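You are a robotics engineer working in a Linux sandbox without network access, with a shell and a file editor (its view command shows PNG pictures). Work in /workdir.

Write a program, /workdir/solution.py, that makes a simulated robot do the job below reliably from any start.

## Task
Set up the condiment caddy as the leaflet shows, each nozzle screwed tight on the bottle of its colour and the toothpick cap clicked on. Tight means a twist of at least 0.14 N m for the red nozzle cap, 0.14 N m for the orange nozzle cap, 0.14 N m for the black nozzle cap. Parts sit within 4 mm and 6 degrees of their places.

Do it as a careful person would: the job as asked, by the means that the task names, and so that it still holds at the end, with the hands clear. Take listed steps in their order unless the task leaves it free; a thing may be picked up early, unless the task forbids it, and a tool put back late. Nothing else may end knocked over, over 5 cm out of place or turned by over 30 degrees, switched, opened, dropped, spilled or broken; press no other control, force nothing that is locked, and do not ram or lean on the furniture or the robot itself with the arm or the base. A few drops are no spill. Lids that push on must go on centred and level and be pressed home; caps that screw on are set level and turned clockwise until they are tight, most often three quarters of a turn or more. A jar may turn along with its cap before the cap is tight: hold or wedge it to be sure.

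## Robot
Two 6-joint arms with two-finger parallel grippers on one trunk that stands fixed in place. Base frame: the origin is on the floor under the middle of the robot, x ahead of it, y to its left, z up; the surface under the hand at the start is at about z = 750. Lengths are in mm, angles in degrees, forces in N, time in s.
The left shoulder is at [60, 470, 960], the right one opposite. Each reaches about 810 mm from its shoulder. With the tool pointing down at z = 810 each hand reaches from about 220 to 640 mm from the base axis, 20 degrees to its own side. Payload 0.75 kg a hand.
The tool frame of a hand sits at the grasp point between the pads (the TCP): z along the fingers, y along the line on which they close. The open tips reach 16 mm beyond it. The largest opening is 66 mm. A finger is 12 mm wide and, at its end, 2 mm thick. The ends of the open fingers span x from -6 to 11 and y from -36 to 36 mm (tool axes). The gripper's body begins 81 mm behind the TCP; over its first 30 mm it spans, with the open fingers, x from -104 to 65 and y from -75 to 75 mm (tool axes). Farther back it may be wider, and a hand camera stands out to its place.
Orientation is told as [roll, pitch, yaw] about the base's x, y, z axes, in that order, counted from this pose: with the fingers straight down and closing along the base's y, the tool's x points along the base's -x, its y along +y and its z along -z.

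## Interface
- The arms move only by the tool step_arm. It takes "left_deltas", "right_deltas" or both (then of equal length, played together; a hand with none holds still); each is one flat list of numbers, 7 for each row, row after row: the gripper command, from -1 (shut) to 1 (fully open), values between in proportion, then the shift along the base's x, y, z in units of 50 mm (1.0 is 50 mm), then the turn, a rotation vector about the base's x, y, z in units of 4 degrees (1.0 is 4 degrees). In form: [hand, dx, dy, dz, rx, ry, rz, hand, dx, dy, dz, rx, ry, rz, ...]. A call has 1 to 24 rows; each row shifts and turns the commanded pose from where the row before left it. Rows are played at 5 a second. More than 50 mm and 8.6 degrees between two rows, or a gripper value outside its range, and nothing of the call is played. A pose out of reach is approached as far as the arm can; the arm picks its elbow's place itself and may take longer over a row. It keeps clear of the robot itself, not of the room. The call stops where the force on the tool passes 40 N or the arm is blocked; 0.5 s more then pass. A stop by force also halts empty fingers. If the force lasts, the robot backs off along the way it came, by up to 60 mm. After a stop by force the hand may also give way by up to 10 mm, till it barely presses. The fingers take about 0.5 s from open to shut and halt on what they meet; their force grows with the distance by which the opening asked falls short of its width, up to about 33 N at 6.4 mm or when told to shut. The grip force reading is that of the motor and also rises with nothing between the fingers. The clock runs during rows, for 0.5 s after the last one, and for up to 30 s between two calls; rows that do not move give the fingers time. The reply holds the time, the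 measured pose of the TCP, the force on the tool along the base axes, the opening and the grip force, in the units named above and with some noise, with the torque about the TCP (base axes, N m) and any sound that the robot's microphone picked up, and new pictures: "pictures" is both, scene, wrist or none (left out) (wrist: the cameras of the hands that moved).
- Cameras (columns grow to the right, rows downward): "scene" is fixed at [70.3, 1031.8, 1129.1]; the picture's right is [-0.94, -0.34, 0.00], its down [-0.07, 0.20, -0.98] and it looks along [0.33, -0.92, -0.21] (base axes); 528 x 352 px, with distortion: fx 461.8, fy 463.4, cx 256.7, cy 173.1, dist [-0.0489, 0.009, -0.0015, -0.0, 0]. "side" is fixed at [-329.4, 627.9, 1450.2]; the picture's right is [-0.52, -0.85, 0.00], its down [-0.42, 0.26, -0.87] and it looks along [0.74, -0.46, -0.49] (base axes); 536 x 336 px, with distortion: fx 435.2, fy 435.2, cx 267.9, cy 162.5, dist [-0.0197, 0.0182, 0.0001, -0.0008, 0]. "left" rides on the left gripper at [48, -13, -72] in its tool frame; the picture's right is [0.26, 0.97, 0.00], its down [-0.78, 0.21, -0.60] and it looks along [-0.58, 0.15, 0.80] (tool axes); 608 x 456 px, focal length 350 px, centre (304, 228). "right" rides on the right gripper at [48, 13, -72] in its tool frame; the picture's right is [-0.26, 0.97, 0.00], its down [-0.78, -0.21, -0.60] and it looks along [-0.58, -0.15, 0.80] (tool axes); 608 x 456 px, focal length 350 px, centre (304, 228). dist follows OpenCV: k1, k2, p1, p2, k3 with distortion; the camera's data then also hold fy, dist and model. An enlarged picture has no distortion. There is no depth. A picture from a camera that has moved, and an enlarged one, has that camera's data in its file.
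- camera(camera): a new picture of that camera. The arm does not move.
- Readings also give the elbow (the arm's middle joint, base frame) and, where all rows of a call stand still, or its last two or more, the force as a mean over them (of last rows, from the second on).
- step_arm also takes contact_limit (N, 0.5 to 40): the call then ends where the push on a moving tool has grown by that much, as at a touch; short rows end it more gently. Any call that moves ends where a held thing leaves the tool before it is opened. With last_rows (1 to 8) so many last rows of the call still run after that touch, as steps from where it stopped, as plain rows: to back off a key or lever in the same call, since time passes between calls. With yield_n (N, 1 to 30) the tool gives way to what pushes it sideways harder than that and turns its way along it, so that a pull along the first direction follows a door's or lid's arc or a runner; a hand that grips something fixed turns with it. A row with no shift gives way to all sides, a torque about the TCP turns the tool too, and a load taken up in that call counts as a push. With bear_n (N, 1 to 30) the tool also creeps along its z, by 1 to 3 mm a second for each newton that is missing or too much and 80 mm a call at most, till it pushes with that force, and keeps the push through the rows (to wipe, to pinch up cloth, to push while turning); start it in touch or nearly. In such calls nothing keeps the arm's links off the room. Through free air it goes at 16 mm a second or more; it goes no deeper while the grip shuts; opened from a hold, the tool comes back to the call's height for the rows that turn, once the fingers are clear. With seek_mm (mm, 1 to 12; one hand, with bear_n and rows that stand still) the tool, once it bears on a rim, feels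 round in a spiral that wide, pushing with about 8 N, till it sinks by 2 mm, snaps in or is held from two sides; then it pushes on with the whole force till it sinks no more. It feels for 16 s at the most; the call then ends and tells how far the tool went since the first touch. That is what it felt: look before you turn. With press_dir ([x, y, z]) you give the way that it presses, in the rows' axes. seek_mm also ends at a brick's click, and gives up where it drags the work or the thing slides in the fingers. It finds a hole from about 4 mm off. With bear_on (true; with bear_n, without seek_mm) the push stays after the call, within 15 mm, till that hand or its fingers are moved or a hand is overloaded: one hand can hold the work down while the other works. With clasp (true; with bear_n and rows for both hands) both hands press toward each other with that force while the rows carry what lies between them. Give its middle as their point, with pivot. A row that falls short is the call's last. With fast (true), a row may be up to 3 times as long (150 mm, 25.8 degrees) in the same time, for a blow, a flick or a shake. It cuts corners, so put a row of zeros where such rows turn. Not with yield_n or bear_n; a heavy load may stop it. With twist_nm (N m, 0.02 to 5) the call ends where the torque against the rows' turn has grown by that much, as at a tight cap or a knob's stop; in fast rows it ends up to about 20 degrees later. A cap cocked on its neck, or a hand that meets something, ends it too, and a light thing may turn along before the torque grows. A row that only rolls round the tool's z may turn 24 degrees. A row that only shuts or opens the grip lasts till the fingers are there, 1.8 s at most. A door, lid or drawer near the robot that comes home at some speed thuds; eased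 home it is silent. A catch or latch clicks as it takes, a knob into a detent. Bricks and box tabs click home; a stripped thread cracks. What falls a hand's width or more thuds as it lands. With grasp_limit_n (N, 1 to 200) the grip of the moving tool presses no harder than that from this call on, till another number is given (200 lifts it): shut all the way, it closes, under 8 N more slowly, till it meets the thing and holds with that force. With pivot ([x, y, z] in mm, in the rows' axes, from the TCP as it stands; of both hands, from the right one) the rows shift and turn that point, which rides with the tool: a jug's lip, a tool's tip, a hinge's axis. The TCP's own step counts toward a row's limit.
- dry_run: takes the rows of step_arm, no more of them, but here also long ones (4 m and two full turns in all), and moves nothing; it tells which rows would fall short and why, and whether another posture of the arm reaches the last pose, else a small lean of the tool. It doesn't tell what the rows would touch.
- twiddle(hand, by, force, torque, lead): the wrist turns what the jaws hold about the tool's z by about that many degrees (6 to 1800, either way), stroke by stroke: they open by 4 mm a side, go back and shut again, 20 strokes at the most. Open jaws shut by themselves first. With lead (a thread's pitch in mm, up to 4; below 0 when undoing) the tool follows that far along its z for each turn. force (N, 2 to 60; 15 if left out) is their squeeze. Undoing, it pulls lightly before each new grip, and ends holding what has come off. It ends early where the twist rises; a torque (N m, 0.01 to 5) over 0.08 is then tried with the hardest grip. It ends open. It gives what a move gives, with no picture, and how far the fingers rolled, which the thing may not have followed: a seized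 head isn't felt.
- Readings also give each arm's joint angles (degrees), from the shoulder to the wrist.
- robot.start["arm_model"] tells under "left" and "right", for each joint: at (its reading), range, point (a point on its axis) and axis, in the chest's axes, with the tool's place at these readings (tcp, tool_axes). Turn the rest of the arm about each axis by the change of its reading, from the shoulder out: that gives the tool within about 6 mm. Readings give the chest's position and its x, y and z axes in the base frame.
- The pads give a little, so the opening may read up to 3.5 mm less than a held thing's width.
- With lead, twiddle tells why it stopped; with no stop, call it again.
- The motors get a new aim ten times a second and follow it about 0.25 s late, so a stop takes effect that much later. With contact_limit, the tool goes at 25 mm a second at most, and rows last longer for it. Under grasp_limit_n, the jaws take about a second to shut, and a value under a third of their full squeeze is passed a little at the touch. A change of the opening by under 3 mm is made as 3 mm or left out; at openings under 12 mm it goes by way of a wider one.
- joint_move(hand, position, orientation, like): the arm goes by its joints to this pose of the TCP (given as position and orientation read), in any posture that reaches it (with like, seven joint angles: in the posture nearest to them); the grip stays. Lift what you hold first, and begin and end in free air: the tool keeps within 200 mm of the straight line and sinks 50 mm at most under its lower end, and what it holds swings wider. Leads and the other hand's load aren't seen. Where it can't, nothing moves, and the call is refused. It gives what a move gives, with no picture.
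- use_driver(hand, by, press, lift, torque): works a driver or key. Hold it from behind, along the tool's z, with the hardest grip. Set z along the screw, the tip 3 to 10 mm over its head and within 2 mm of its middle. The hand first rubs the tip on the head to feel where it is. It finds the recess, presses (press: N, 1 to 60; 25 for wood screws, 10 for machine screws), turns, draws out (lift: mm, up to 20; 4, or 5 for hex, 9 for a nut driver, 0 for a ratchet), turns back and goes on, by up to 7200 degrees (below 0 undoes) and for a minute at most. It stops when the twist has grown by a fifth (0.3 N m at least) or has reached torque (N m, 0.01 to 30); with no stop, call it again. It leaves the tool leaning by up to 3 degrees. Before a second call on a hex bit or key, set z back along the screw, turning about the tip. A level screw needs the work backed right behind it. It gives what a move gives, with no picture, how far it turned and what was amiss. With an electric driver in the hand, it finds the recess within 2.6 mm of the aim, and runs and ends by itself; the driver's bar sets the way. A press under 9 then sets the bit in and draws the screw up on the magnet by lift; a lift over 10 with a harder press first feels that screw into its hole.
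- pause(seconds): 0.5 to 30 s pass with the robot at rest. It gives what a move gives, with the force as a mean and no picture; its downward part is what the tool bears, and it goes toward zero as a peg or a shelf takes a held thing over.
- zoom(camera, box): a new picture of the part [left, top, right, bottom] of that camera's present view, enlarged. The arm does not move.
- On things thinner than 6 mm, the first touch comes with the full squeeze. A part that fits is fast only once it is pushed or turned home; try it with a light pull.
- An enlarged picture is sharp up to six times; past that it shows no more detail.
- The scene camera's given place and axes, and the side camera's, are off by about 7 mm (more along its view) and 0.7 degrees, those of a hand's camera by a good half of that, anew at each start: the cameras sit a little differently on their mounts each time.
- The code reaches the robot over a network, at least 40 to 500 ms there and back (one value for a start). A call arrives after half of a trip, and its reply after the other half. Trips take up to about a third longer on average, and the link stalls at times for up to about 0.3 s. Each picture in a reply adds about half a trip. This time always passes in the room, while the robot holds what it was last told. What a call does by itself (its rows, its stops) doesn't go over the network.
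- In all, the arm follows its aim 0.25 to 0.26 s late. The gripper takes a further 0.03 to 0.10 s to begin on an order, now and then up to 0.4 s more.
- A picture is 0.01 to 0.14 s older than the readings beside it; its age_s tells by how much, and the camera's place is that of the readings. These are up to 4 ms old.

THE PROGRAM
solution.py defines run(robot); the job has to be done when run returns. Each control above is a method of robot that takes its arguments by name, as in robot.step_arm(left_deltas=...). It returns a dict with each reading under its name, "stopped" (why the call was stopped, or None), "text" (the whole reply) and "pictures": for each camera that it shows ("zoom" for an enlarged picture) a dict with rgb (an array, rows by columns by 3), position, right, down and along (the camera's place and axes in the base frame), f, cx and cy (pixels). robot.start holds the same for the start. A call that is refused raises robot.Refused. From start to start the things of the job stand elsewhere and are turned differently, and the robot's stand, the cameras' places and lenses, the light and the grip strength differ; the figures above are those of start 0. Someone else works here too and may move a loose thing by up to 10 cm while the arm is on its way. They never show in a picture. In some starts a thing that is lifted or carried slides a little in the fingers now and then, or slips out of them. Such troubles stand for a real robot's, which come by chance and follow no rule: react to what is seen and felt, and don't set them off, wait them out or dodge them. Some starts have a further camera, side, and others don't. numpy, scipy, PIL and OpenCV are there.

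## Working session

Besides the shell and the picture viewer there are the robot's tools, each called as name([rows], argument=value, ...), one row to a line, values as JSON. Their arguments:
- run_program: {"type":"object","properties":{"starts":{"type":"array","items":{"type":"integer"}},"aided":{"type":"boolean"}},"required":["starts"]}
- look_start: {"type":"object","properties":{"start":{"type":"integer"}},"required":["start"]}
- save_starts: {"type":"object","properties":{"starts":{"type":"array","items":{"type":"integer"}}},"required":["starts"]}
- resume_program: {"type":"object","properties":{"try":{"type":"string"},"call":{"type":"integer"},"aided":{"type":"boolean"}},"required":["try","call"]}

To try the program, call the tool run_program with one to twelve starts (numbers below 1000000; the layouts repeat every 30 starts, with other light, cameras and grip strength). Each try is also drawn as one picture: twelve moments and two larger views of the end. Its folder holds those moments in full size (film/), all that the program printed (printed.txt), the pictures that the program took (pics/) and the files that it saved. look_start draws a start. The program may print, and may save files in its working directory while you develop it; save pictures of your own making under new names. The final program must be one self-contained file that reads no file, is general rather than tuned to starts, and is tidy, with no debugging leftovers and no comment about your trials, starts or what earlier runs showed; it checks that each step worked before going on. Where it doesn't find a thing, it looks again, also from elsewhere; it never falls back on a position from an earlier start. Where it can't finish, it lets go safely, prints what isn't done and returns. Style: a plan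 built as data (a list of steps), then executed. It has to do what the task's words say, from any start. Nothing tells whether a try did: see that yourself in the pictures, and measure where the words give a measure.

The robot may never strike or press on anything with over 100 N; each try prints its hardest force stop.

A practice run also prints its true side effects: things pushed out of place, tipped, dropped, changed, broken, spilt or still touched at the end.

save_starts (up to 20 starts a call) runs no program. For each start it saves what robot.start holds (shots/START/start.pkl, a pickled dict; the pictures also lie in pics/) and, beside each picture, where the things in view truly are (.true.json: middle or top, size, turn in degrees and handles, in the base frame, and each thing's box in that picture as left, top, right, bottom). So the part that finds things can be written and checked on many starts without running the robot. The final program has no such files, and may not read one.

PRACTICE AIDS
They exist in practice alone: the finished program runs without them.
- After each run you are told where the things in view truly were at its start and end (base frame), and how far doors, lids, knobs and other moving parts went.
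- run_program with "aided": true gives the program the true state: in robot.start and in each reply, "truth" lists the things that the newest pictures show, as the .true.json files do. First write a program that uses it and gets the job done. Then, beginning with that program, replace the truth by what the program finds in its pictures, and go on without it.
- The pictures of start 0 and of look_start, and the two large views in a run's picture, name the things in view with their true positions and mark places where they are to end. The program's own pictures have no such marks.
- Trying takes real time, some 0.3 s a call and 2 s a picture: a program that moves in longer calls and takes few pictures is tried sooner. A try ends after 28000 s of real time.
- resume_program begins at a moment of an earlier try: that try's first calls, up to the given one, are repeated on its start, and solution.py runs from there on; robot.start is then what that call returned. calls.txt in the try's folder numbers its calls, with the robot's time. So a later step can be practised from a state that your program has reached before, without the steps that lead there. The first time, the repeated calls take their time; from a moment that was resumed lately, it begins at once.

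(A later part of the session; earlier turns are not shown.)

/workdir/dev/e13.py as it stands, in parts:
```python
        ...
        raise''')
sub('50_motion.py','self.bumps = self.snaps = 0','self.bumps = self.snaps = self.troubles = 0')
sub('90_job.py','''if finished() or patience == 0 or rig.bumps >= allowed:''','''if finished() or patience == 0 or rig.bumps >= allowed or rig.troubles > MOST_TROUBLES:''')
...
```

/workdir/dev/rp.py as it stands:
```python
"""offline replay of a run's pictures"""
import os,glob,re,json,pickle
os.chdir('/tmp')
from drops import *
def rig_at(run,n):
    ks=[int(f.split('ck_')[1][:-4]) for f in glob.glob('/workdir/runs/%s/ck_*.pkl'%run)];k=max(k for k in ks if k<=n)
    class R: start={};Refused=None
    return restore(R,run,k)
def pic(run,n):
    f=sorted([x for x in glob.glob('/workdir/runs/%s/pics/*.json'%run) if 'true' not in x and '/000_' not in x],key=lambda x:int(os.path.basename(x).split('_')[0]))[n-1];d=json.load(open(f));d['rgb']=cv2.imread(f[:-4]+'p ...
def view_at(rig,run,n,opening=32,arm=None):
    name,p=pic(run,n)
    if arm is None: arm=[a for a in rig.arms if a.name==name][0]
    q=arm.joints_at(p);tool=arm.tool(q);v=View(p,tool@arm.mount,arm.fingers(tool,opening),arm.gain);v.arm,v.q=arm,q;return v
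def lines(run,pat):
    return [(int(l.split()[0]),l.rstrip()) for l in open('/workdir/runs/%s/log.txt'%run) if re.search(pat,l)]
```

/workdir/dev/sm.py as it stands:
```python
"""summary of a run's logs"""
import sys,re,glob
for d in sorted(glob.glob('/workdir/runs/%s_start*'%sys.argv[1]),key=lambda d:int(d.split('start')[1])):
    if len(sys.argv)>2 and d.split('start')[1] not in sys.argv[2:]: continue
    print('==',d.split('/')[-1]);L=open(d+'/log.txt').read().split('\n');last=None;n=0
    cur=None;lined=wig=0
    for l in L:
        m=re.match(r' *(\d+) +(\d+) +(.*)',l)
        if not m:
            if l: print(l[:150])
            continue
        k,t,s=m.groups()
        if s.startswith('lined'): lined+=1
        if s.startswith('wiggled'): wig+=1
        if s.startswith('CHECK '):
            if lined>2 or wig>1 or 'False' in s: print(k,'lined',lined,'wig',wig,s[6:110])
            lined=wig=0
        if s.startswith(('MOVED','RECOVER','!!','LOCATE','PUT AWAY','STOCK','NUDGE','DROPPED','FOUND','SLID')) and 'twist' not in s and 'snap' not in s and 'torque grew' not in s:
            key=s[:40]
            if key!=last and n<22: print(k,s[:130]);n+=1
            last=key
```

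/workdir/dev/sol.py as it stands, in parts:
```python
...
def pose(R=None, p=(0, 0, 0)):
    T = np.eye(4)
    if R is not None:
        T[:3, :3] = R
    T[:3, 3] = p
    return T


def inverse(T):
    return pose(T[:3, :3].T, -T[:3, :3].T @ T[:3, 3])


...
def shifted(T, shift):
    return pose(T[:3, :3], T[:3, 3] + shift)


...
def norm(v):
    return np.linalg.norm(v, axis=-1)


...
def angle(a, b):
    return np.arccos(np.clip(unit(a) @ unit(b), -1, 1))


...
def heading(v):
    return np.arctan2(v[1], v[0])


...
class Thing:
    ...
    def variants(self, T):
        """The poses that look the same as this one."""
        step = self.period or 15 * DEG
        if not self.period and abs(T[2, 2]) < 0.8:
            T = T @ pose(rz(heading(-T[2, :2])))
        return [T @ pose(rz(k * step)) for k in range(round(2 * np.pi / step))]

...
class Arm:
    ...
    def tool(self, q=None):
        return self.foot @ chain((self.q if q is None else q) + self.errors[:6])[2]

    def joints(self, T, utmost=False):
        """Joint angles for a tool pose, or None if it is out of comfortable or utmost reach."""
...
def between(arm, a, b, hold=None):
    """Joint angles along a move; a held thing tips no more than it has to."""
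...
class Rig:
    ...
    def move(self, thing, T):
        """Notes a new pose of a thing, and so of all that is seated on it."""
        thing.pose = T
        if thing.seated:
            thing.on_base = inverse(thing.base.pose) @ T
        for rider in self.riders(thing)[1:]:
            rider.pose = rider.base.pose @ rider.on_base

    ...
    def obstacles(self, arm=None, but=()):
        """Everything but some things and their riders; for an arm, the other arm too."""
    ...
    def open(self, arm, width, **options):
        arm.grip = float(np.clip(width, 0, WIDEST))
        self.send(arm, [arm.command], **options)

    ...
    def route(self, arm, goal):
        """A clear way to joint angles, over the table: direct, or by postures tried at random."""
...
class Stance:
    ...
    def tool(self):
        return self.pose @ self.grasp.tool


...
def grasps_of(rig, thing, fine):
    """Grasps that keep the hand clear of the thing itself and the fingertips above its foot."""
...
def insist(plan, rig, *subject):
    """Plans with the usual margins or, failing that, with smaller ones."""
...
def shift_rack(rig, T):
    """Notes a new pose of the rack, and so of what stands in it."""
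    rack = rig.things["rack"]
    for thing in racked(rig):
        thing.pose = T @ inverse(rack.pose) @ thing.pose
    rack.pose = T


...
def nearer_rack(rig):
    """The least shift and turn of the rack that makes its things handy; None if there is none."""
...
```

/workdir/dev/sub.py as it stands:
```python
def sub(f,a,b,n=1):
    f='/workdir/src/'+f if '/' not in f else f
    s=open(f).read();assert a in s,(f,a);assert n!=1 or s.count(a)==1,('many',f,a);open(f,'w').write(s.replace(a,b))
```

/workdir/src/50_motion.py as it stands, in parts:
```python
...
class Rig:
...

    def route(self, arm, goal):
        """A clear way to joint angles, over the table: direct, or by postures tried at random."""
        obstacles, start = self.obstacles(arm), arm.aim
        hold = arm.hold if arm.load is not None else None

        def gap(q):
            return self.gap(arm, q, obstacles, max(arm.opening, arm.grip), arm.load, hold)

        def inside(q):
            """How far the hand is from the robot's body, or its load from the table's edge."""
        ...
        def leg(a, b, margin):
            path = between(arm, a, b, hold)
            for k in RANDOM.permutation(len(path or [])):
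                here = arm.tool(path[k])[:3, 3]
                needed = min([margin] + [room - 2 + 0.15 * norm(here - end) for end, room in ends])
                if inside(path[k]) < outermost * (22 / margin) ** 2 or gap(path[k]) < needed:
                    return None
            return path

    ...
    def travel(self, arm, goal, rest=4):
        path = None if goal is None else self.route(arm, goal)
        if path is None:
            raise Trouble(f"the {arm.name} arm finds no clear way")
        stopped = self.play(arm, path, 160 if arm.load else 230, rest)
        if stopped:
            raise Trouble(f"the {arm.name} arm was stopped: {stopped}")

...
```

```bash
cd /workdir/dev && cat > t1.py <<'E'
from rp import *
import pickle
rig=rig_at('036_start33',644)
raw=pickle.load(open('/workdir/runs/036_start33/raw.pkl','rb'))
rack=rig.things['rack'];h=rig.things['handle']
print(heading(rack.pose[:3,0])/DEG)
goal=nearer_rack(rig);print(goal[:3,3],heading(goal[:3,0])/DEG)
T=goal.copy();T[:2,3]=(654.5,199.5);shift_rack(rig,T)
way=insist(plan_transfer,rig,h);print(way[0],way[1],st(way[2]),st(way[3]))
arm=way[2].arm;g=way[2].grasp
r=[r for r in raw if r['n']<=645][-1]
arm.q=r['q'];arm.aim=r['aim'];arm.load,arm.grasp,arm.hold=h,g,inverse(g.tool);arm.opening=11.5;arm.grip=0
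rig.move(h,arm.tool()@arm.hold);print(h.pose[:3,3], heading(h.pose[:3,0])/DEG)
w=insist(plan_onward,rig,arm);print(w[1],st(w[2]))
for hh in (h.depth+50,h.depth+25):
    q=arm.joints(shifted(w[2].tool,hh*UP),True);print(hh,q is not None and (q/DEG).round(), q is not None and rig.gap(arm,q,rig.obstacles(arm),11.5,h,arm.hold), rig.gap(arm,arm.aim,rig.obstacles(arm),11.5,h,arm.hold))
    t=time.time();p=rig.route(arm,q);print(p and len(p),time.time()-t)
    print(between(arm,arm.aim,q,arm.hold) is None, [ round(rig.gap(arm,x,rig.obstacles(arm),11.5,h,arm.hold)) for x in between(arm,arm.aim,q)])
E
OMP_NUM_THREADS=1 python3 t1.py
```

```text
-31.252142443222812
[651.66 201.74 750.  ] -51.25214244322281
4.938475969010387 seat L tilt 50 z101 x45 w12 op 32 at [654. 199. 758.] lean 0 L tilt 50 z101 x45 w12 op 15 at [526. -98. 758.] lean 0
[664.84 211.76 794.59] -140.0209653567737
seat L tilt 50 z101 x45 w12 op 21 at [526. -98. 758.] lean 0
76.0 [ -41.   49.   49.  -41.   44. -123.] 12.648790657452968 21.28439634298568
68 1.8122756481170654
True [17, 13, 9, 4, 0, -4, -4, -4, -11, -18, -25, -32, -39, -45, -51, -56, -61, -66, -70, -74, -77, -80, -83, -85, -86, -87, -88, -88, -88, -88, -87, -86, -84, -82, -79, -76, -73, -69, -65, -60, -55, -50, -44, -38, -31, -24, -17, -18, -19, -22, -20, -18, -16, -13, -9, -3, 2, 8, 13]
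51.0 [ -41.   51.   51.  -44.   42. -120.] 9.97302889571116 21.28439634298568
80 2.2142460346221924
True [17, 12, 7, 2, -4, -2, -4, -11, -18, -26, -33, -41, -48, -55, -61, -67, -73, -78, -82, -87, -90, -93, -96, -98, -100, -101, -102, -103, -103, -102, -102, -100, -99, -96, -94, -91, -87, -83, -79, -74, -69, -63, -57, -51, -45, -38, -31, -23, -17, -18, -16, -16, -17, -11, -3, 2, 7, 10]
```

```bash
cd /workdir/dev && cat > t1.py <<'E'
from rp import *
import pickle
rig=rig_at('036_start33',644)
raw=pickle.load(open('/workdir/runs/036_start33/raw.pkl','rb'))
rack=rig.things['rack'];h=rig.things['handle']
goal=nearer_rack(rig)
T=goal.copy();T[:2,3]=(654.5,199.5);shift_rack(rig,T)
arm=rig.arms[0]
r=[r for r in raw if r['n']<=645][-1]
arm.q=r['q'];arm.aim=r['aim']
gs=[g for g in grasps_of(rig,h,True) if abs(g.tilt/DEG-60)<1 and g.point[2]==101]
lift=shifted(h.pose,30*UP)
g,P=min([(g,P) for g in gs for P in h.variants(lift)],key=lambda gp:norm((gp[1]@gp[0].tool-arm.tool())[:3]))
arm.load,arm.grasp,arm.hold=h,g,inverse(g.tool);arm.opening=11.5;arm.grip=0
rig.move(h,arm.tool()@arm.hold);print(h.pose[:3,3], heading(h.pose[:3,0])/DEG)
w=insist(plan_onward,rig,arm);print(w[1],st(w[2]))
for hh in (h.depth+50,h.depth+25):
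    q=arm.joints(shifted(w[2].tool,hh*UP),True);print(hh,q is not None and (q/DEG).round(), q is not None and rig.gap(arm,q,rig.obstacles(arm),11.5,h,arm.hold), rig.gap(arm,arm.aim,rig.obstacles(arm),11.5,h,arm.hold))
    for k in range(3):
        t=time.time();p=rig.route(arm,q);print(p and len(p),time.time()-t)
    ob=sol.between
    sol.between=lambda a,x,y,hold=None:ob(a,x,y)
    for k in range(3):
        t=time.time();p=rig.route(arm,q);print('free',p and len(p),time.time()-t, p and max(angle((arm.tool(x)@arm.hold)[:3,2],UP)/DEG for x in p))
    sol.between=ob
E
OMP_NUM_THREADS=1 python3 t1.py
```

```text
Traceback (most recent call last):
  File "/workdir/dev/t1.py", line 13, in <module>
    g,P=min([(g,P) for g in gs for P in h.variants(lift)],key=lambda gp:norm((gp[1]@gp[0].tool-arm.tool())[:3]))
        ~~~^^^^^^^^^^^^^^^^^^^^^^^^^^^^^^^^^^^^^^^^^^^^^^^^^^^^^^^^^^^^^^^^^^^^^^^^^^^^^^^^^^^^^^^^^^^^^^^^^^^^^
ValueError: The truth value of an array with more than one element is ambiguous. Use a.any() or a.all()
```

```bash
cd /workdir && python3 dev/sm.py 036 | cut -c1-200 | head -150
```

```text
== 036_start33
99 !! stopped in row 5 (right hand): the held thing left the tool; the commanded pose is now the measured one []
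99 RECOVER the pot is not where it should be False
103 LOCATE pot
125 FOUND pot  [ 553. -268.  776.] tilt 0 | true [549.0, -273.0, 776.0] 0
274 !! stopped in row 4 (right hand): the held thing left the tool; the commanded pose is now the measured one []
274 RECOVER the red bottle is not where it should be False
278 LOCATE red bottle
293 FOUND red bottle  [444. 148. 810.] tilt 0 | true [446.0, 143.0, 810.0] 0
621 MOVED jar [550.0, 4.0, 791.0] 7 -> [552.0, 2.0, 789.0] 0
623 SLIDE rack [675. 199.] [652. 202.]
630 MOVED handle [678.0, 192.0, 813.0] 0 -> [658.0, 192.0, 814.0] 1
630 MOVED card [635.0, 219.0, 793.0] 0 -> [627.0, 231.0, 795.0] 1
634 SLID rack [653. 202.] home 39
645 RECOVER the left arm finds no clear way False
  File "/workdir/dev/wrap.py", line 126, in g
    try: f(robot)
         ~^^^^^^^
  File "solution.py", line 4, in run
    def run(robot): watch_search();whole(robot,limit=7)
                                   ~~~~~^^^^^^^^^^^^^^^
  File "/workdir/dev/full.py", line 33, in whole
    sol.run(Spy(robot))
    ~~~~~~~^^^^^^^^^^^^
  File "/workdir/dev/sol.py", line 2928, in run
    carry_out(rig, things)
    ~~~~~~~~~^^^^^^^^^^^^^
  File "/workdir/dev/sol.py", line 2893, in carry_out
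    persist(rig, lambda: advance(rig, thing), lambda: done(thing))
    ~~~~~~~^^^^^^^^^^^^^^^^^^^^^^^^^^^^^^^^^^^^^^^^^^^^^^^^^^^^^^^
  File "/workdir/dev/sol.py", line 2858, in persist
    recover(rig, trouble, bumped)
    ~~~~~~~^^^^^^^^^^^^^^^^^^^^^^
  File "/workdir/dev/wrap.py", line 31, in g
    if before: before(*a,**k)
               ~~~~~~^^^^^^^^
  File "/workdir/dev/full.py", line 25, in troubled
    if S.troubles>=limit or S.t>3000: raise RuntimeError('dev abort')
                                      ^^^^^^^^^^^^^^^^^^^^^^^^^^^^^^^
RuntimeError: dev abort
== 036_start38
200 lined 2 wig 2 orange bottle True [1.7 0.  0.1] true off seat [ 0.3 -0.8  0. ] tilt 0.0 yaw 0.0
261 MOVED orange nozzle [386.0, -65.0, 891.0] 0 -> [381.0, -71.0, 892.0] 4
262 MOVED orange nozzle [381.0, -71.0, 892.0] 4 -> [386.0, -64.0, 890.0] 0
508 lined 4 wig 3 handle True [0.6 0.  0.1] true off seat [1.  0.1 0. ] tilt 0.0 yaw 0.0
== 036_start39
275 lined 2 wig 2 red bottle True [0.4 0.  0.5] true off seat [-1.4  0.4  0. ] tilt 0.0 yaw 1.0
624 SLIDE rack [632. 277.] [595. 290.]
632 MOVED handle [635.0, 273.0, 813.0] 0 -> [598.0, 288.0, 813.0] 0
632 MOVED card [586.0, 283.0, 793.0] 0 -> [549.0, 298.0, 794.0] 0
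636 SLID rack [593. 292.] home 42
747 SLIDE rack [593. 292.] [631. 276.]
759 SLID rack [631. 276.] home 1
== 036_start41
242 lined 2 wig 3 orange bottle True [1.  0.  0.5] true off seat [-0.5  0.8  0. ] tilt 0.0 yaw 1.0
540 MOVED black nozzle [548.0, 16.0, 888.0] 0 -> [545.0, 20.0, 889.0] 2
543 MOVED black nozzle [545.0, 20.0, 889.0] 2 -> [548.0, 16.0, 888.0] 0
== 036_start47
507 lined 2 wig 2 handle True [1.  0.  0.3] true off seat [-1.3  0.6  0. ] tilt 0.0 yaw 0.0
== 036_start50
519 lined 4 wig 5 card True [0.8 0.  0. ] true off seat [0. 0. 0.] tilt 0.0 yaw 1.0
574 lined 2 wig 2 chopsticks False [3.5 0.  0. ] true off seat [-3.5  1.   1. ] tilt 0.0 yaw 156.0
== 036_start53
121 lined 2 wig 2 tissue box True [2.3 0.  0.3] true off seat [-0.5  2.  -0.1] tilt 0.0 yaw 0.0
201 lined 2 wig 4 orange bottle True [1.1 0.  0.2] true off seat [-0.4 -0.3  0. ] tilt 0.0 yaw -0.0
== 036_start54
181 lined 2 wig 4 black bottle True [1.4 0.  0.1] true off seat [-0.1 -1.4  0. ] tilt 0.0 yaw 0.0
515 lined 6 wig 6 handle True [0.4 0.  0.1] true off seat [0. 0. 0.] tilt 0.0 yaw 0.0
== 036_start55
393 MOVED black nozzle [400.0, -127.0, 890.0] 0 -> [403.0, -120.0, 891.0] 4
394 MOVED black nozzle [403.0, -120.0, 891.0] 4 -> [401.0, -127.0, 890.0] 0
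== 036_start56
126 MOVED lid [511.0, -266.0, 763.0] 0 -> [456.0, -318.0, 763.0] 0
127 RECOVER the lid is not where it should be False
131 LOCATE lid
146 FOUND lid  [ 456. -322.  763.] tilt 0 | true [456.0, -318.0, 763.0] 0
365 MOVED orange nozzle [426.0, -41.0, 894.0] 2 -> [431.0, -42.0, 893.0] 0
484 SLIDE rack [612. 227.] [594. 235.]
494 MOVED handle [608.0, 232.0, 813.0] 0 -> [588.0, 242.0, 813.0] 1
494 MOVED card [559.0, 243.0, 794.0] 0 -> [539.0, 252.0, 794.0] 1
498 SLID rack [591. 238.] home 24
== 036_start57
64 MOVED pot [508.0, -296.0, 776.0] 0 -> [457.0, -374.0, 776.0] 0
65 RECOVER the pot is not where it should be False
69 LOCATE pot
76 FOUND pot  [ 460. -375.  776.] tilt 0 | true [457.0, -374.0, 776.0] 0
== 036_start58
89 MOVED jar cap [477.0, -462.0, 757.0] 0 -> [496.0, -460.0, 757.0] 0
89 !! stopped in row 6 (right hand): the held thing left the tool; the commanded pose is now the measured one []
89 RECOVER the cup is not where it should be False
93 LOCATE cup
108 FOUND cup  [ 420. -434.  772.] tilt 90 | true [420.0, -433.0, 772.0] 90
247 lined 2 wig 2 red bottle True [1.1 0.  0.1] true off seat [-1.4  0.5  0. ] tilt 0.0 yaw 0.0
539 lined 4 wig 3 handle True [0.6 0.  0.2] true off seat [-1.   0.2  0. ] tilt 0.0 yaw 0.0
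574 MOVED chopsticks [234.0, -93.0, 763.0] 90 -> [241.0, -93.0, 765.0] 90
```

```bash
cd /workdir/dev && sed -i 's/norm((gp\[1\]@gp\[0\].tool-arm.tool())\[:3\]))/abs(gp[1]@gp[0].tool-arm.tool()).sum())/' t1.py && OMP_NUM_THREADS=1 python3 t1.py
```

```text
[651.87 200.95 785.3 ] -139.9523840667676
seat L tilt 60 z101 x45 w12 op 21 at [526. -98. 758.] lean 0
76.0 [ -40.   47.   59.  -62.   37. -103.] 12.648790657452858 17.83814186984641
75 3.2035484313964844
None 4.990647077560425
None 4.649675369262695
free 88 0.19328546524047852 99.93158764445171
free 76 0.2171800136566162 113.57254046557664
free 91 0.18378567695617676 104.89251390323778
51.0 [-40.  49.  61. -65.  35. -99.] 9.973028895711128 17.83814186984641
None 5.0740065574646
None 4.5179688930511475
None 5.118633508682251
free 79 0.6140148639678955 90.88037888541369
free 64 0.606243371963501 92.70120587695406
free 69 0.645949125289917 88.91325196939536
```

```bash
cd /workdir && cp -r src dev/src_036 && cd dev && cat > e15.py <<'E'
from sub import sub
sub('50_motion.py','''    def route(self, arm, goal):
        """A clear way to joint angles, over the table: direct, or by postures tried at random."""''','''    def route(self, arm, goal, level=True):
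        """A clear way to joint angles, over the table: direct, or by postures tried at random."""''')
sub('50_motion.py','''            path = between(arm, a, b, hold)
            for k in''','''            path = between(arm, a, b, hold if level else None)
            for k in''')
sub('50_motion.py','''        path = None if goal is None else self.route(arm, goal)
        if path is None:''','''        """Takes the arm to joint angles; its load is let tip only if there is no other way."""
        path = None if goal is None else self.route(arm, goal) or self.route(arm, goal, level=False)
        if path is None:''')
E
python3 e15.py; cd .. && cat src/10_geometry.py src/20_shapes.py src/25_parts.py
```

```text
# ---------------------------------------------------------------- geometry

def rot(vector):
    return cv2.Rodrigues(np.asarray(vector, float))[0]


def rotvec(R):
    return Rotation.from_matrix(R).as_rotvec()


def rx(a):
    c, s = np.cos(a), np.sin(a)
    return np.array([[1, 0, 0], [0, c, -s], [0, s, c]])


def ry(a):
    c, s = np.cos(a), np.sin(a)
    return np.array([[c, 0, s], [0, 1, 0], [-s, 0, c]])


def rz(a):
    c, s = np.cos(a), np.sin(a)
    return np.array([[c, -s, 0], [s, c, 0], [0, 0, 1]])


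def pose(R=None, p=(0, 0, 0)):
    T = np.eye(4)
    if R is not None:
        T[:3, :3] = R
    T[:3, 3] = p
    return T


def inverse(T):
    return pose(T[:3, :3].T, -T[:3, :3].T @ T[:3, 3])


def apply(T, points):
    return np.asarray(points, float) @ T[:3, :3].T + T[:3, 3]


def shifted(T, shift):
    return pose(T[:3, :3], T[:3, 3] + shift)


def turned(T, R, about):
    return pose(R @ T[:3, :3], about + R @ (T[:3, 3] - about))


def norm(v):
    return np.linalg.norm(v, axis=-1)


def unit(v):
    return v / np.maximum(np.linalg.norm(v, axis=-1, keepdims=True), 1e-9)


def angle(a, b):
    return np.arccos(np.clip(unit(a) @ unit(b), -1, 1))


def wrap(a, period=2 * np.pi):
    return (a + period / 2) % period - period / 2


def heading(v):
    return np.arctan2(v[1], v[0])


def swing(a, b):
    """The shortest rotation that takes direction a to direction b."""
    return rot(unit(np.cross(a, b)) * angle(a, b))


def blend(A, B, t):
    R = rot(t * rotvec(B[:3, :3] @ A[:3, :3].T)) @ A[:3, :3]
    return pose(R, A[:3, 3] + t * (B[:3, 3] - A[:3, 3]))


# ---------------------------------------------------------------- shapes

def ring(z, hx, hy=None, corner=None, x=0.0, y=0.0):
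    """A level rectangle with rounded corners, or a circle if only hx is given."""
    if hy is None:
        a = np.arange(48) * 7.5 * DEG
        return np.c_[x + hx * np.cos(a), y + hx * np.sin(a), np.full(48, z)]
    points = []
    for quarter, (sx, sy) in enumerate([(1, 1), (-1, 1), (-1, -1), (1, -1)]):
        for a in (quarter + np.linspace(0, 1, 7 if corner else 1)) * np.pi / 2:
            points.append([x + sx * (hx - corner) + corner * np.cos(a),
                           y + sy * (hy - corner) + corner * np.sin(a), z])
    return np.array(points)


def lathe(*profile):
    return np.vstack([ring(z, radius) for z, radius in profile])


def hexagonal(radius, rounding, zs):
    """An upright hexagonal bar with rounded edges, two of them on the y axis."""
    return np.array([rz(k * 60 * DEG) @ (rz(a * DEG) @ [0, rounding, z] + [0, radius, 0])
                     for k, a, z in itertools.product(range(6), (-30, 0, 30), zs)])


def box(xs, ys, zs):
    return np.array(list(itertools.product(xs, ys, zs)), float)


def slab(outline, half):
    """An outline in x and z, made thick along y."""
    return np.array([[x, y, z] for x, z in outline for y in (-half, half)], float)


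def samples(a, b, step):
    """Points along a segment, each with the piece of the segment that it stands for."""
    n = max(1, int(round(norm(b - a) / step)))
    return a + (np.arange(n)[:, None] + 0.5) / n * (b - a), np.tile((b - a) / n, (n, 1))


def bounding_block(corners):
    """Middle, half sizes and corner radius of an upright rounded box around a solid."""
    low, high = corners.min(axis=0), corners.max(axis=0)
    middle, half = (low + high) / 2, (high - low) / 2
    diagonal = abs(corners - middle)[:, :2].sum(axis=1).max()
    return np.r_[middle, half, min((half[0] + half[1] - diagonal) / (2 - np.sqrt(2)), *half[:2])]


def slices(corners):
    """A solid in three layers if it narrows much toward its top, else whole."""
    levels = np.unique(corners[:, 2])
    knee, top = (corners[corners[:, 2] == z] for z in levels[-2:])
    if len(levels) < 3 or np.ptp(knee[:, 0]) - np.ptp(top[:, 0]) < 10:
        return [corners]
    waist = (knee[:, None] + top).reshape(-1, 3) / 2
    return [corners[corners[:, 2] < levels[-1]], np.vstack([knee, waist]), np.vstack([waist, top])]


class Shape:
    """A union of convex solids, with the lines on it that a camera may see.

    marks are closed lines on the surface, each with the normal of the face that it lies on.
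    """

    def __init__(self, solids, marks=(), step=2.5):
        self.solids, self.planes, lines = solids, [], []
        for corners in solids:
            hull = ConvexHull(corners)
            normals = hull.equations[:, :3]
            self.planes.append(np.unique(hull.equations.round(3), axis=0))
            for face, neighbours in enumerate(hull.neighbors):
                for k, other in enumerate(neighbours):
                    if face < other and normals[face] @ normals[other] < 0.9999:
                        a, b = corners[np.delete(hull.simplices[face], k)]
                        lines.append((a, b, normals[face], normals[other],
                                      normals[face] @ normals[other] < 0.6))
        for loop, normal in marks:
            for a, b in zip(loop, np.roll(loop, 1, axis=0)):
                lines.append((a, b, normal, normal, True))
        pieces = [samples(a, b, step) for a, b, *_ in lines]
        counts = [len(points) for points, _ in pieces]
        self.points = np.vstack([points for points, _ in pieces])
        self.tangents = np.vstack([tangents for _, tangents in pieces])
        self.left, self.right, self.sharp = (
            np.repeat([line[k] for line in lines], counts, axis=0) for k in (2, 3, 4))
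        self.corners = corners = np.vstack(solids)
        self.low, self.high = corners.min(axis=0), corners.max(axis=0)
        self.middle = (self.low + self.high) / 2
        self.radius = norm(corners - self.middle).max()
        cells = np.unique((self.points / 9).round(), axis=0, return_index=True)[1]
        self.skin = self.points[cells]
        self.blocks = np.array([bounding_block(part) for solid in solids for part in slices(solid)])

    def hides(self, points, eye, shrink):
        """Which points are hidden from the eye; all in the shape's own frame."""
        hidden = np.zeros(len(points), bool)
        rays = eye - points
        along = np.clip(((self.middle - points) * rays).sum(1) / (rays * rays).sum(1), 0, 1)
        near = np.flatnonzero(
            norm(points + along[:, None] * rays - self.middle) < self.radius + abs(shrink))
        for planes in self.planes if len(near) else ():
            height = points[near] @ planes[:, :3].T + planes[:, 3] + shrink
            slope = rays[near] @ planes[:, :3].T
            crossing = -height / np.where(abs(slope) < 1e-9, 1e-9, slope)
            enter = np.where(slope < 0, crossing, 0).max(axis=1)
            leave = np.where(slope >= 0, crossing, 1).min(axis=1)
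            hidden[near] |= np.maximum(enter, 0) < np.minimum(leave, 1)
        return hidden


# ---------------------------------------------------------------- the things of the job

CADDY_TOP, CADDY_FLOOR = 34.0, 8.0
POCKETS = {
    "pot": (-92, 44, 28.15), "cup": (-16, 44, 23.2), "tissue box": (78, 44, 39.4, 13.4, 0),
    "red bottle": (-99, -44, 24.2, 24.2, 0), "orange bottle": (-33, -44, 24.2, 24.2, 0),
    "black bottle": (33, -44, 24.2, 24.2, 0), "jar": (99, -44, 17.2),
    "handle": (0, 0, 100, 6.65, 0)}
CADDY = Shape([box((-135, 135), (-80, 80), (0, CADDY_TOP))],
              [(ring(CADDY_TOP, *size, x=x, y=y), UP) for x, y, *size in POCKETS.values()])
POT = Shape([lathe((0, 24.5), (3, 27), (52, 27))], [(ring(52, 24.5), UP)])
LID = Shape([lathe((0, 21), (6, 21)), lathe((6, 27.5), (9, 27.5)),
             lathe((13.5, 8), (25, 8), (26.2, 7))])
CUP = Shape([lathe((0, 19.5), (3, 22), (90, 22))], [(ring(90, 19.5), UP)])
TISSUE_BOX = Shape([np.vstack([ring(z, 38 - cut, 12 - cut, 3.2 - cut) for z, cut in
                               [(0, 3), (0.9, 0.9), (3, 0), (59.3, 0), (61.4, 0.9), (62.3, 3)]])])
BOTTLE = Shape([np.vstack([ring(0, 20.2, 20.2, 5.6), ring(3, 23, 23, 8.4), ring(90, 23, 23, 8.4),
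                           ring(104, 13.3, 13.3, 5)]), lathe((104, 13), (120, 13))])
JAR = Shape([lathe((0, 14), (2, 16), (62, 16))])
JAR_CAP = Shape([lathe((0, 19), (13.5, 19), (15, 17.4))])
NOZZLE = Shape([lathe((0, 17.1), (14.6, 17.1), (20.4, 5.4)), lathe((20.4, 5.4), (44, 3))],
               [(ring(0, 15), -UP)])
HANDLE = Shape([slab([(-99, 0), (99, 0), (99, 40), (58, 68), (-58, 68), (-99, 40)], 6),
                box((42, 58), (-6, 6), (68, 90)), box((-58, -42), (-6, 6), (68, 90)),
                box((-58, 58), (-6, 6), (90, 110))], [(ring(110, 16.2, 2.7, 0), UP)])
CARD = Shape([box((-28, 28), (-2, 2), (14, 70)), box((-15, 15), (-2, 2), (0, 14))])
BUNDLE = Shape([hexagonal(11.9, 3, (0, 200)), hexagonal(12.4, 3, (110, 135))], step=5)
RACK = Shape([box((-71, 28), (-20, 20), (0, 8)), box((-14, 14), (-60, 60), (0, 8)),
              *(box(xs, ys, (8, 20)) for xs in ((-71, -52.6), (-47.4, -6.7), (6.7, 28))
                for ys in ((-15, -3), (3, 15)))])
HANDLE_IN_RACK, CARD_IN_RACK = (pose(rz(-90 * DEG), (x, 0, 8)) for x in (0, -50))
LEAFLET = Shape([box((-212, 212), (0, 3), (0, 301))])
LEAFLET_STAND = Shape([box((-212, 212), (40, 200), (0, 60)), box((-212, 212), (110, 200), (0, 180))],
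                      step=999)
LEAFLET_LEAN = rx(-30 * DEG)
DECK = Shape([box((-300, 180), (-600, 600), (773, 843))], step=999)
WALL = Shape([box((-300, 1000), (-100, 0), (0, 1600))], step=999)
NOT_YET_SEEN = [(Shape([box((190, 900), (-620, 520), (750, 880))], step=999), np.eye(4)),
                (Shape([box((-450, 450), (0, 200), (0, 330))], step=999),
                 pose(rz(-90 * DEG) @ LEAFLET_LEAN, (570, -200, TABLE)))]


@dataclass
class Grip:
    """A point of a thing where the fingers may close on it, along its y.

    bite: how far the fingertips may reach past the point
    turn: a rotation vector, in degrees, for a grip that closes along another line
    """
    z: float
    width: float
    x: float = 0.0
    bite: float = 12.0
    turn: tuple = (0, 0, 0)
    cost: float = 0.0


@dataclass(eq=False)
class Thing:
    """A thing, its own z pointing up as it stands in the finished caddy.

    paint: for each of its colours, the main one first, points at which it shows that colour
    period: the turn about z after which it looks the same (0 if it is round)
    rests: how it may be turned when found on the table; falls: how, after a fall
    base, seat: what it goes on or into, and its pose there
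    depth: how far it is lowered from first meeting its base until it is seated
    sink: how much farther it goes when it is screwed or pressed home
    grips: where it may be held; rescues: where else, after a fall
    telltale: points that show its main colour, and wrong poses, in its own frame, in which they don't
    hollow: the z of its open end, and how uneven an end must look to be taken for that
    slack: how exactly it must be lined up with its seat
    topple: from how far off upright it falls onto its foot (None if it cannot stand)
    """
    name: str
    shape: Shape
    paint: dict
    period: float = 0.0
    rests: tuple = (np.eye(4),)
    falls: tuple = ()
    base: "Thing" = None
    seat: np.ndarray = None
    depth: float = 0.0
    sink: float = 0.0
    grips: tuple = ()
    rescues: tuple = ()
    telltale: tuple = None
    hollow: tuple = None
    slack: float = 2.0
    topple: float = 0.0
    pose: np.ndarray = None
    seated: bool = False
    on_base: np.ndarray = None
    last_seen: np.ndarray = None
    taken_from: np.ndarray = None
    confirmed: bool = False
    searches: int = 0
    fastened: bool = False
    turned: float = 0.0

    @property
    def middle(self):
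        return apply(self.pose, self.shape.middle)

    @property
    def goal(self):
        return self.base.pose @ self.seat

    @property
    def bases(self):
        """What the thing goes on, from the caddy upward."""
        return [*self.base.bases, self.base] if self.base else []

    @property
    def due(self):
        """Whether what it goes on is in place."""
        return all(base.seated for base in self.bases[1:])

    @property
    def mouth(self):
        """Points around the rim of the thing's seat."""
        return apply(self.goal, ring(self.depth + 2, *(self.shape.high[:2] + 4), 0))

    @property
    def way_in(self):
        """Points around the thing and around the top of its base."""
        return np.vstack([apply(T, self.shape.corners) for T in (self.pose, shifted(self.goal, -45 * UP))])

    def dots(self, count=30):
        """Some points all over the thing."""
        return apply(self.pose, self.shape.skin[::1 + len(self.shape.skin) // count])

    def variants(self, T):
        """The poses that look the same as this one."""
        step = self.period or 15 * DEG
        if not self.period and abs(T[2, 2]) < 0.8:
            T = T @ pose(rz(heading(-T[2, :2])))
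        return [T @ pose(rz(k * step)) for k in range(round(2 * np.pi / step))]

    def nearest(self, T, like):
        """The pose that looks the same as T and is turned least from another."""
        R = T[:3, :3].T @ like[:3, :3]
        turn = np.arctan2(R[1, 0] - R[0, 1], R[0, 0] + R[1, 1])
        return T @ pose(rz(turn - wrap(turn, self.period) if self.period else turn))


def catalogue():
    """The things of the job by name, the most striking first."""
    things = {}

    def add(name, shape, paint, grips=(), base="caddy", height=CADDY_FLOOR,
            depth=CADDY_TOP - CADDY_FLOOR, **more):
        x, y = POCKETS.get(name, (0, 0))[:2]
        things[name] = Thing(name, shape, paint, base=things[base] if grips else None,
                             seat=pose(p=(x, y, height)), depth=depth, grips=grips, **more)

    def across(z, width, x, bite=12.0, turn=(0, 0, 0)):
        return [Grip(z, width, k * x, bite, turn, 0.4 * abs(k)) for k in (0, -1, 1)]

    def core(half, *zs):
        return box((-half, half), (-half, half), zs)

    def laid(shape, R):
        low = (shape.corners @ R.T)[:, 2].min()
        return pose(R, np.r_[-(R @ shape.middle)[:2], -low])

    def tumbled(shape, *turns):
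        return tuple(laid(shape, turn) for turn in turns)

    def mistaken(z, *turns):
        return [turned(np.eye(4), ry(turn * DEG), z * UP) for turn in turns]

    on_side, on_face, on_head = ry(90 * DEG), rx(90 * DEG), ry(180 * DEG)
    in_rack = dict(period=180 * DEG, rests=(pose(p=(0, 0, 8)),), slack=1.0, topple=None)
    by_neck = [Grip(114, 26, bite=7, turn=(0, 0, 15 * k), cost=3) for k in range(6)]
    add("caddy", CADDY, {"beech": box((-129, -66, 0, 66, 129), (-75, -14, 75), [CADDY_TOP])},
        period=360 * DEG)
    add("leaflet", LEAFLET, {"paper": box(np.linspace(-200, 200, 7), [0], (8, 28, 110))},
        period=360 * DEG, rests=(pose(rz(-90 * DEG) @ LEAFLET_LEAN, (0, 0, 2)),))
    add("handle", HANDLE, {"brown": np.vstack([box((-90, -60, 0, 60, 90), [0], (22, 38)),
                                               box((-48, 0, 48), [0], (60, 100))])},
        across(101, 12, 45, 9), falls=tumbled(HANDLE, on_face),
        rescues=across(100, 20, 26, 3.5, (90, 0, 0)), **in_rack)
    add("card", CARD, {"pale": box((-23, 0, 23), [0], (20, 42, 65))}, across(57, 4, 18, 8),
        "handle", 96, 14, falls=tumbled(CARD, on_face, on_side, on_head),
        telltale=(box((-9, 0, 9), [0], (4, 9)), mistaken(42, 90, 180, 270)),
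        rescues=[Grip(z, 56, bite=1, turn=(0, 0, 90)) for z in (34, 46)], **in_rack)
    add("rack", RACK, {"beech": box((-62, -36, -18, 18), (-9, 9), [20])}, period=360 * DEG, rests=(),
        falls=(np.eye(4),))
    for colour in ("red", "orange", "black"):
        add(colour + " bottle", BOTTLE, {colour: core(16, 72, 86)}, [Grip(78, 46), *by_neck],
            period=90 * DEG, falls=tumbled(BOTTLE, on_side), telltale=(core(4, 110, 116), mistaken(48, 180)))
    unlabelled = box((-31, 0, 31), (-7, 7), (8, 24, 57))
    add("tissue box", TISSUE_BOX, {"teal": unlabelled}, across(47, 24, 20), period=180 * DEG,
        falls=tumbled(TISSUE_BOX, on_face, on_side), telltale=(unlabelled, mistaken(31.15, 180)),
        rescues=[*across(31.15, 62.3, 20, 8, (90, 0, 0)), Grip(15, 24)])
    add("jar", JAR, {"sky": core(8, 8, 32, 56)}, [Grip(48, 32), Grip(15, 32, cost=3)],
        falls=tumbled(JAR, on_side), hollow=(62, 0.065))
    add("pot", POT, {"pale": core(16, 14, 50), "relish": core(5, 38)}, [Grip(42, 54)],
        falls=tumbled(POT, on_side), rescues=[Grip(12, 54)], hollow=(52, 0.19))
    add("lid", LID, {"pale": ring(8, 21)[::6], "green": core(2, 20)}, [Grip(20, 16)], "pot", 46, 6,
        falls=tumbled(LID, ry(140 * DEG), on_head), rescues=[Grip(7.5, 55, bite=6)])
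    add("cup", CUP, {"grey": core(10, 90), "line": ring(90, 20.7)[::4]}, [Grip(73, 44)],
        falls=tumbled(CUP, on_side), rescues=[Grip(50, 44), Grip(17, 44)], hollow=(90, 0.18))
    add("jar cap", JAR_CAP, {"blue": core(9, 8)}, [Grip(9.5, 38)], "jar", 54.5, 7.5, sink=1, slack=1.2,
        falls=tumbled(JAR_CAP, on_head), rescues=[Grip(5.5, 38, bite=6)], hollow=(0, 0.12))
    add("chopsticks", BUNDLE, {"green": core(5, 8, 50, 95, 150, 192), "pale": core(3, 122)},
        [Grip(z, 30, bite=5.5, cost=abs(z - 125) / 100) for z in (125, 150, 178, 85)],
        "cup", 3, 87, rests=tumbled(BUNDLE, on_side), slack=2.0, topple=None)
    for colour in ("red", "orange", "black"):
        add(colour + " nozzle", NOZZLE, {colour: np.vstack([core(8, 4, 12), core(1, 28)])},
            [Grip(9.5, 34, bite=8)], colour + " bottle", 114, 6, sink=6, slack=1.2, topple=31 * DEG,
            rests=(laid(NOZZLE, ry(115.7 * DEG)), np.eye(4)))
    return things
```

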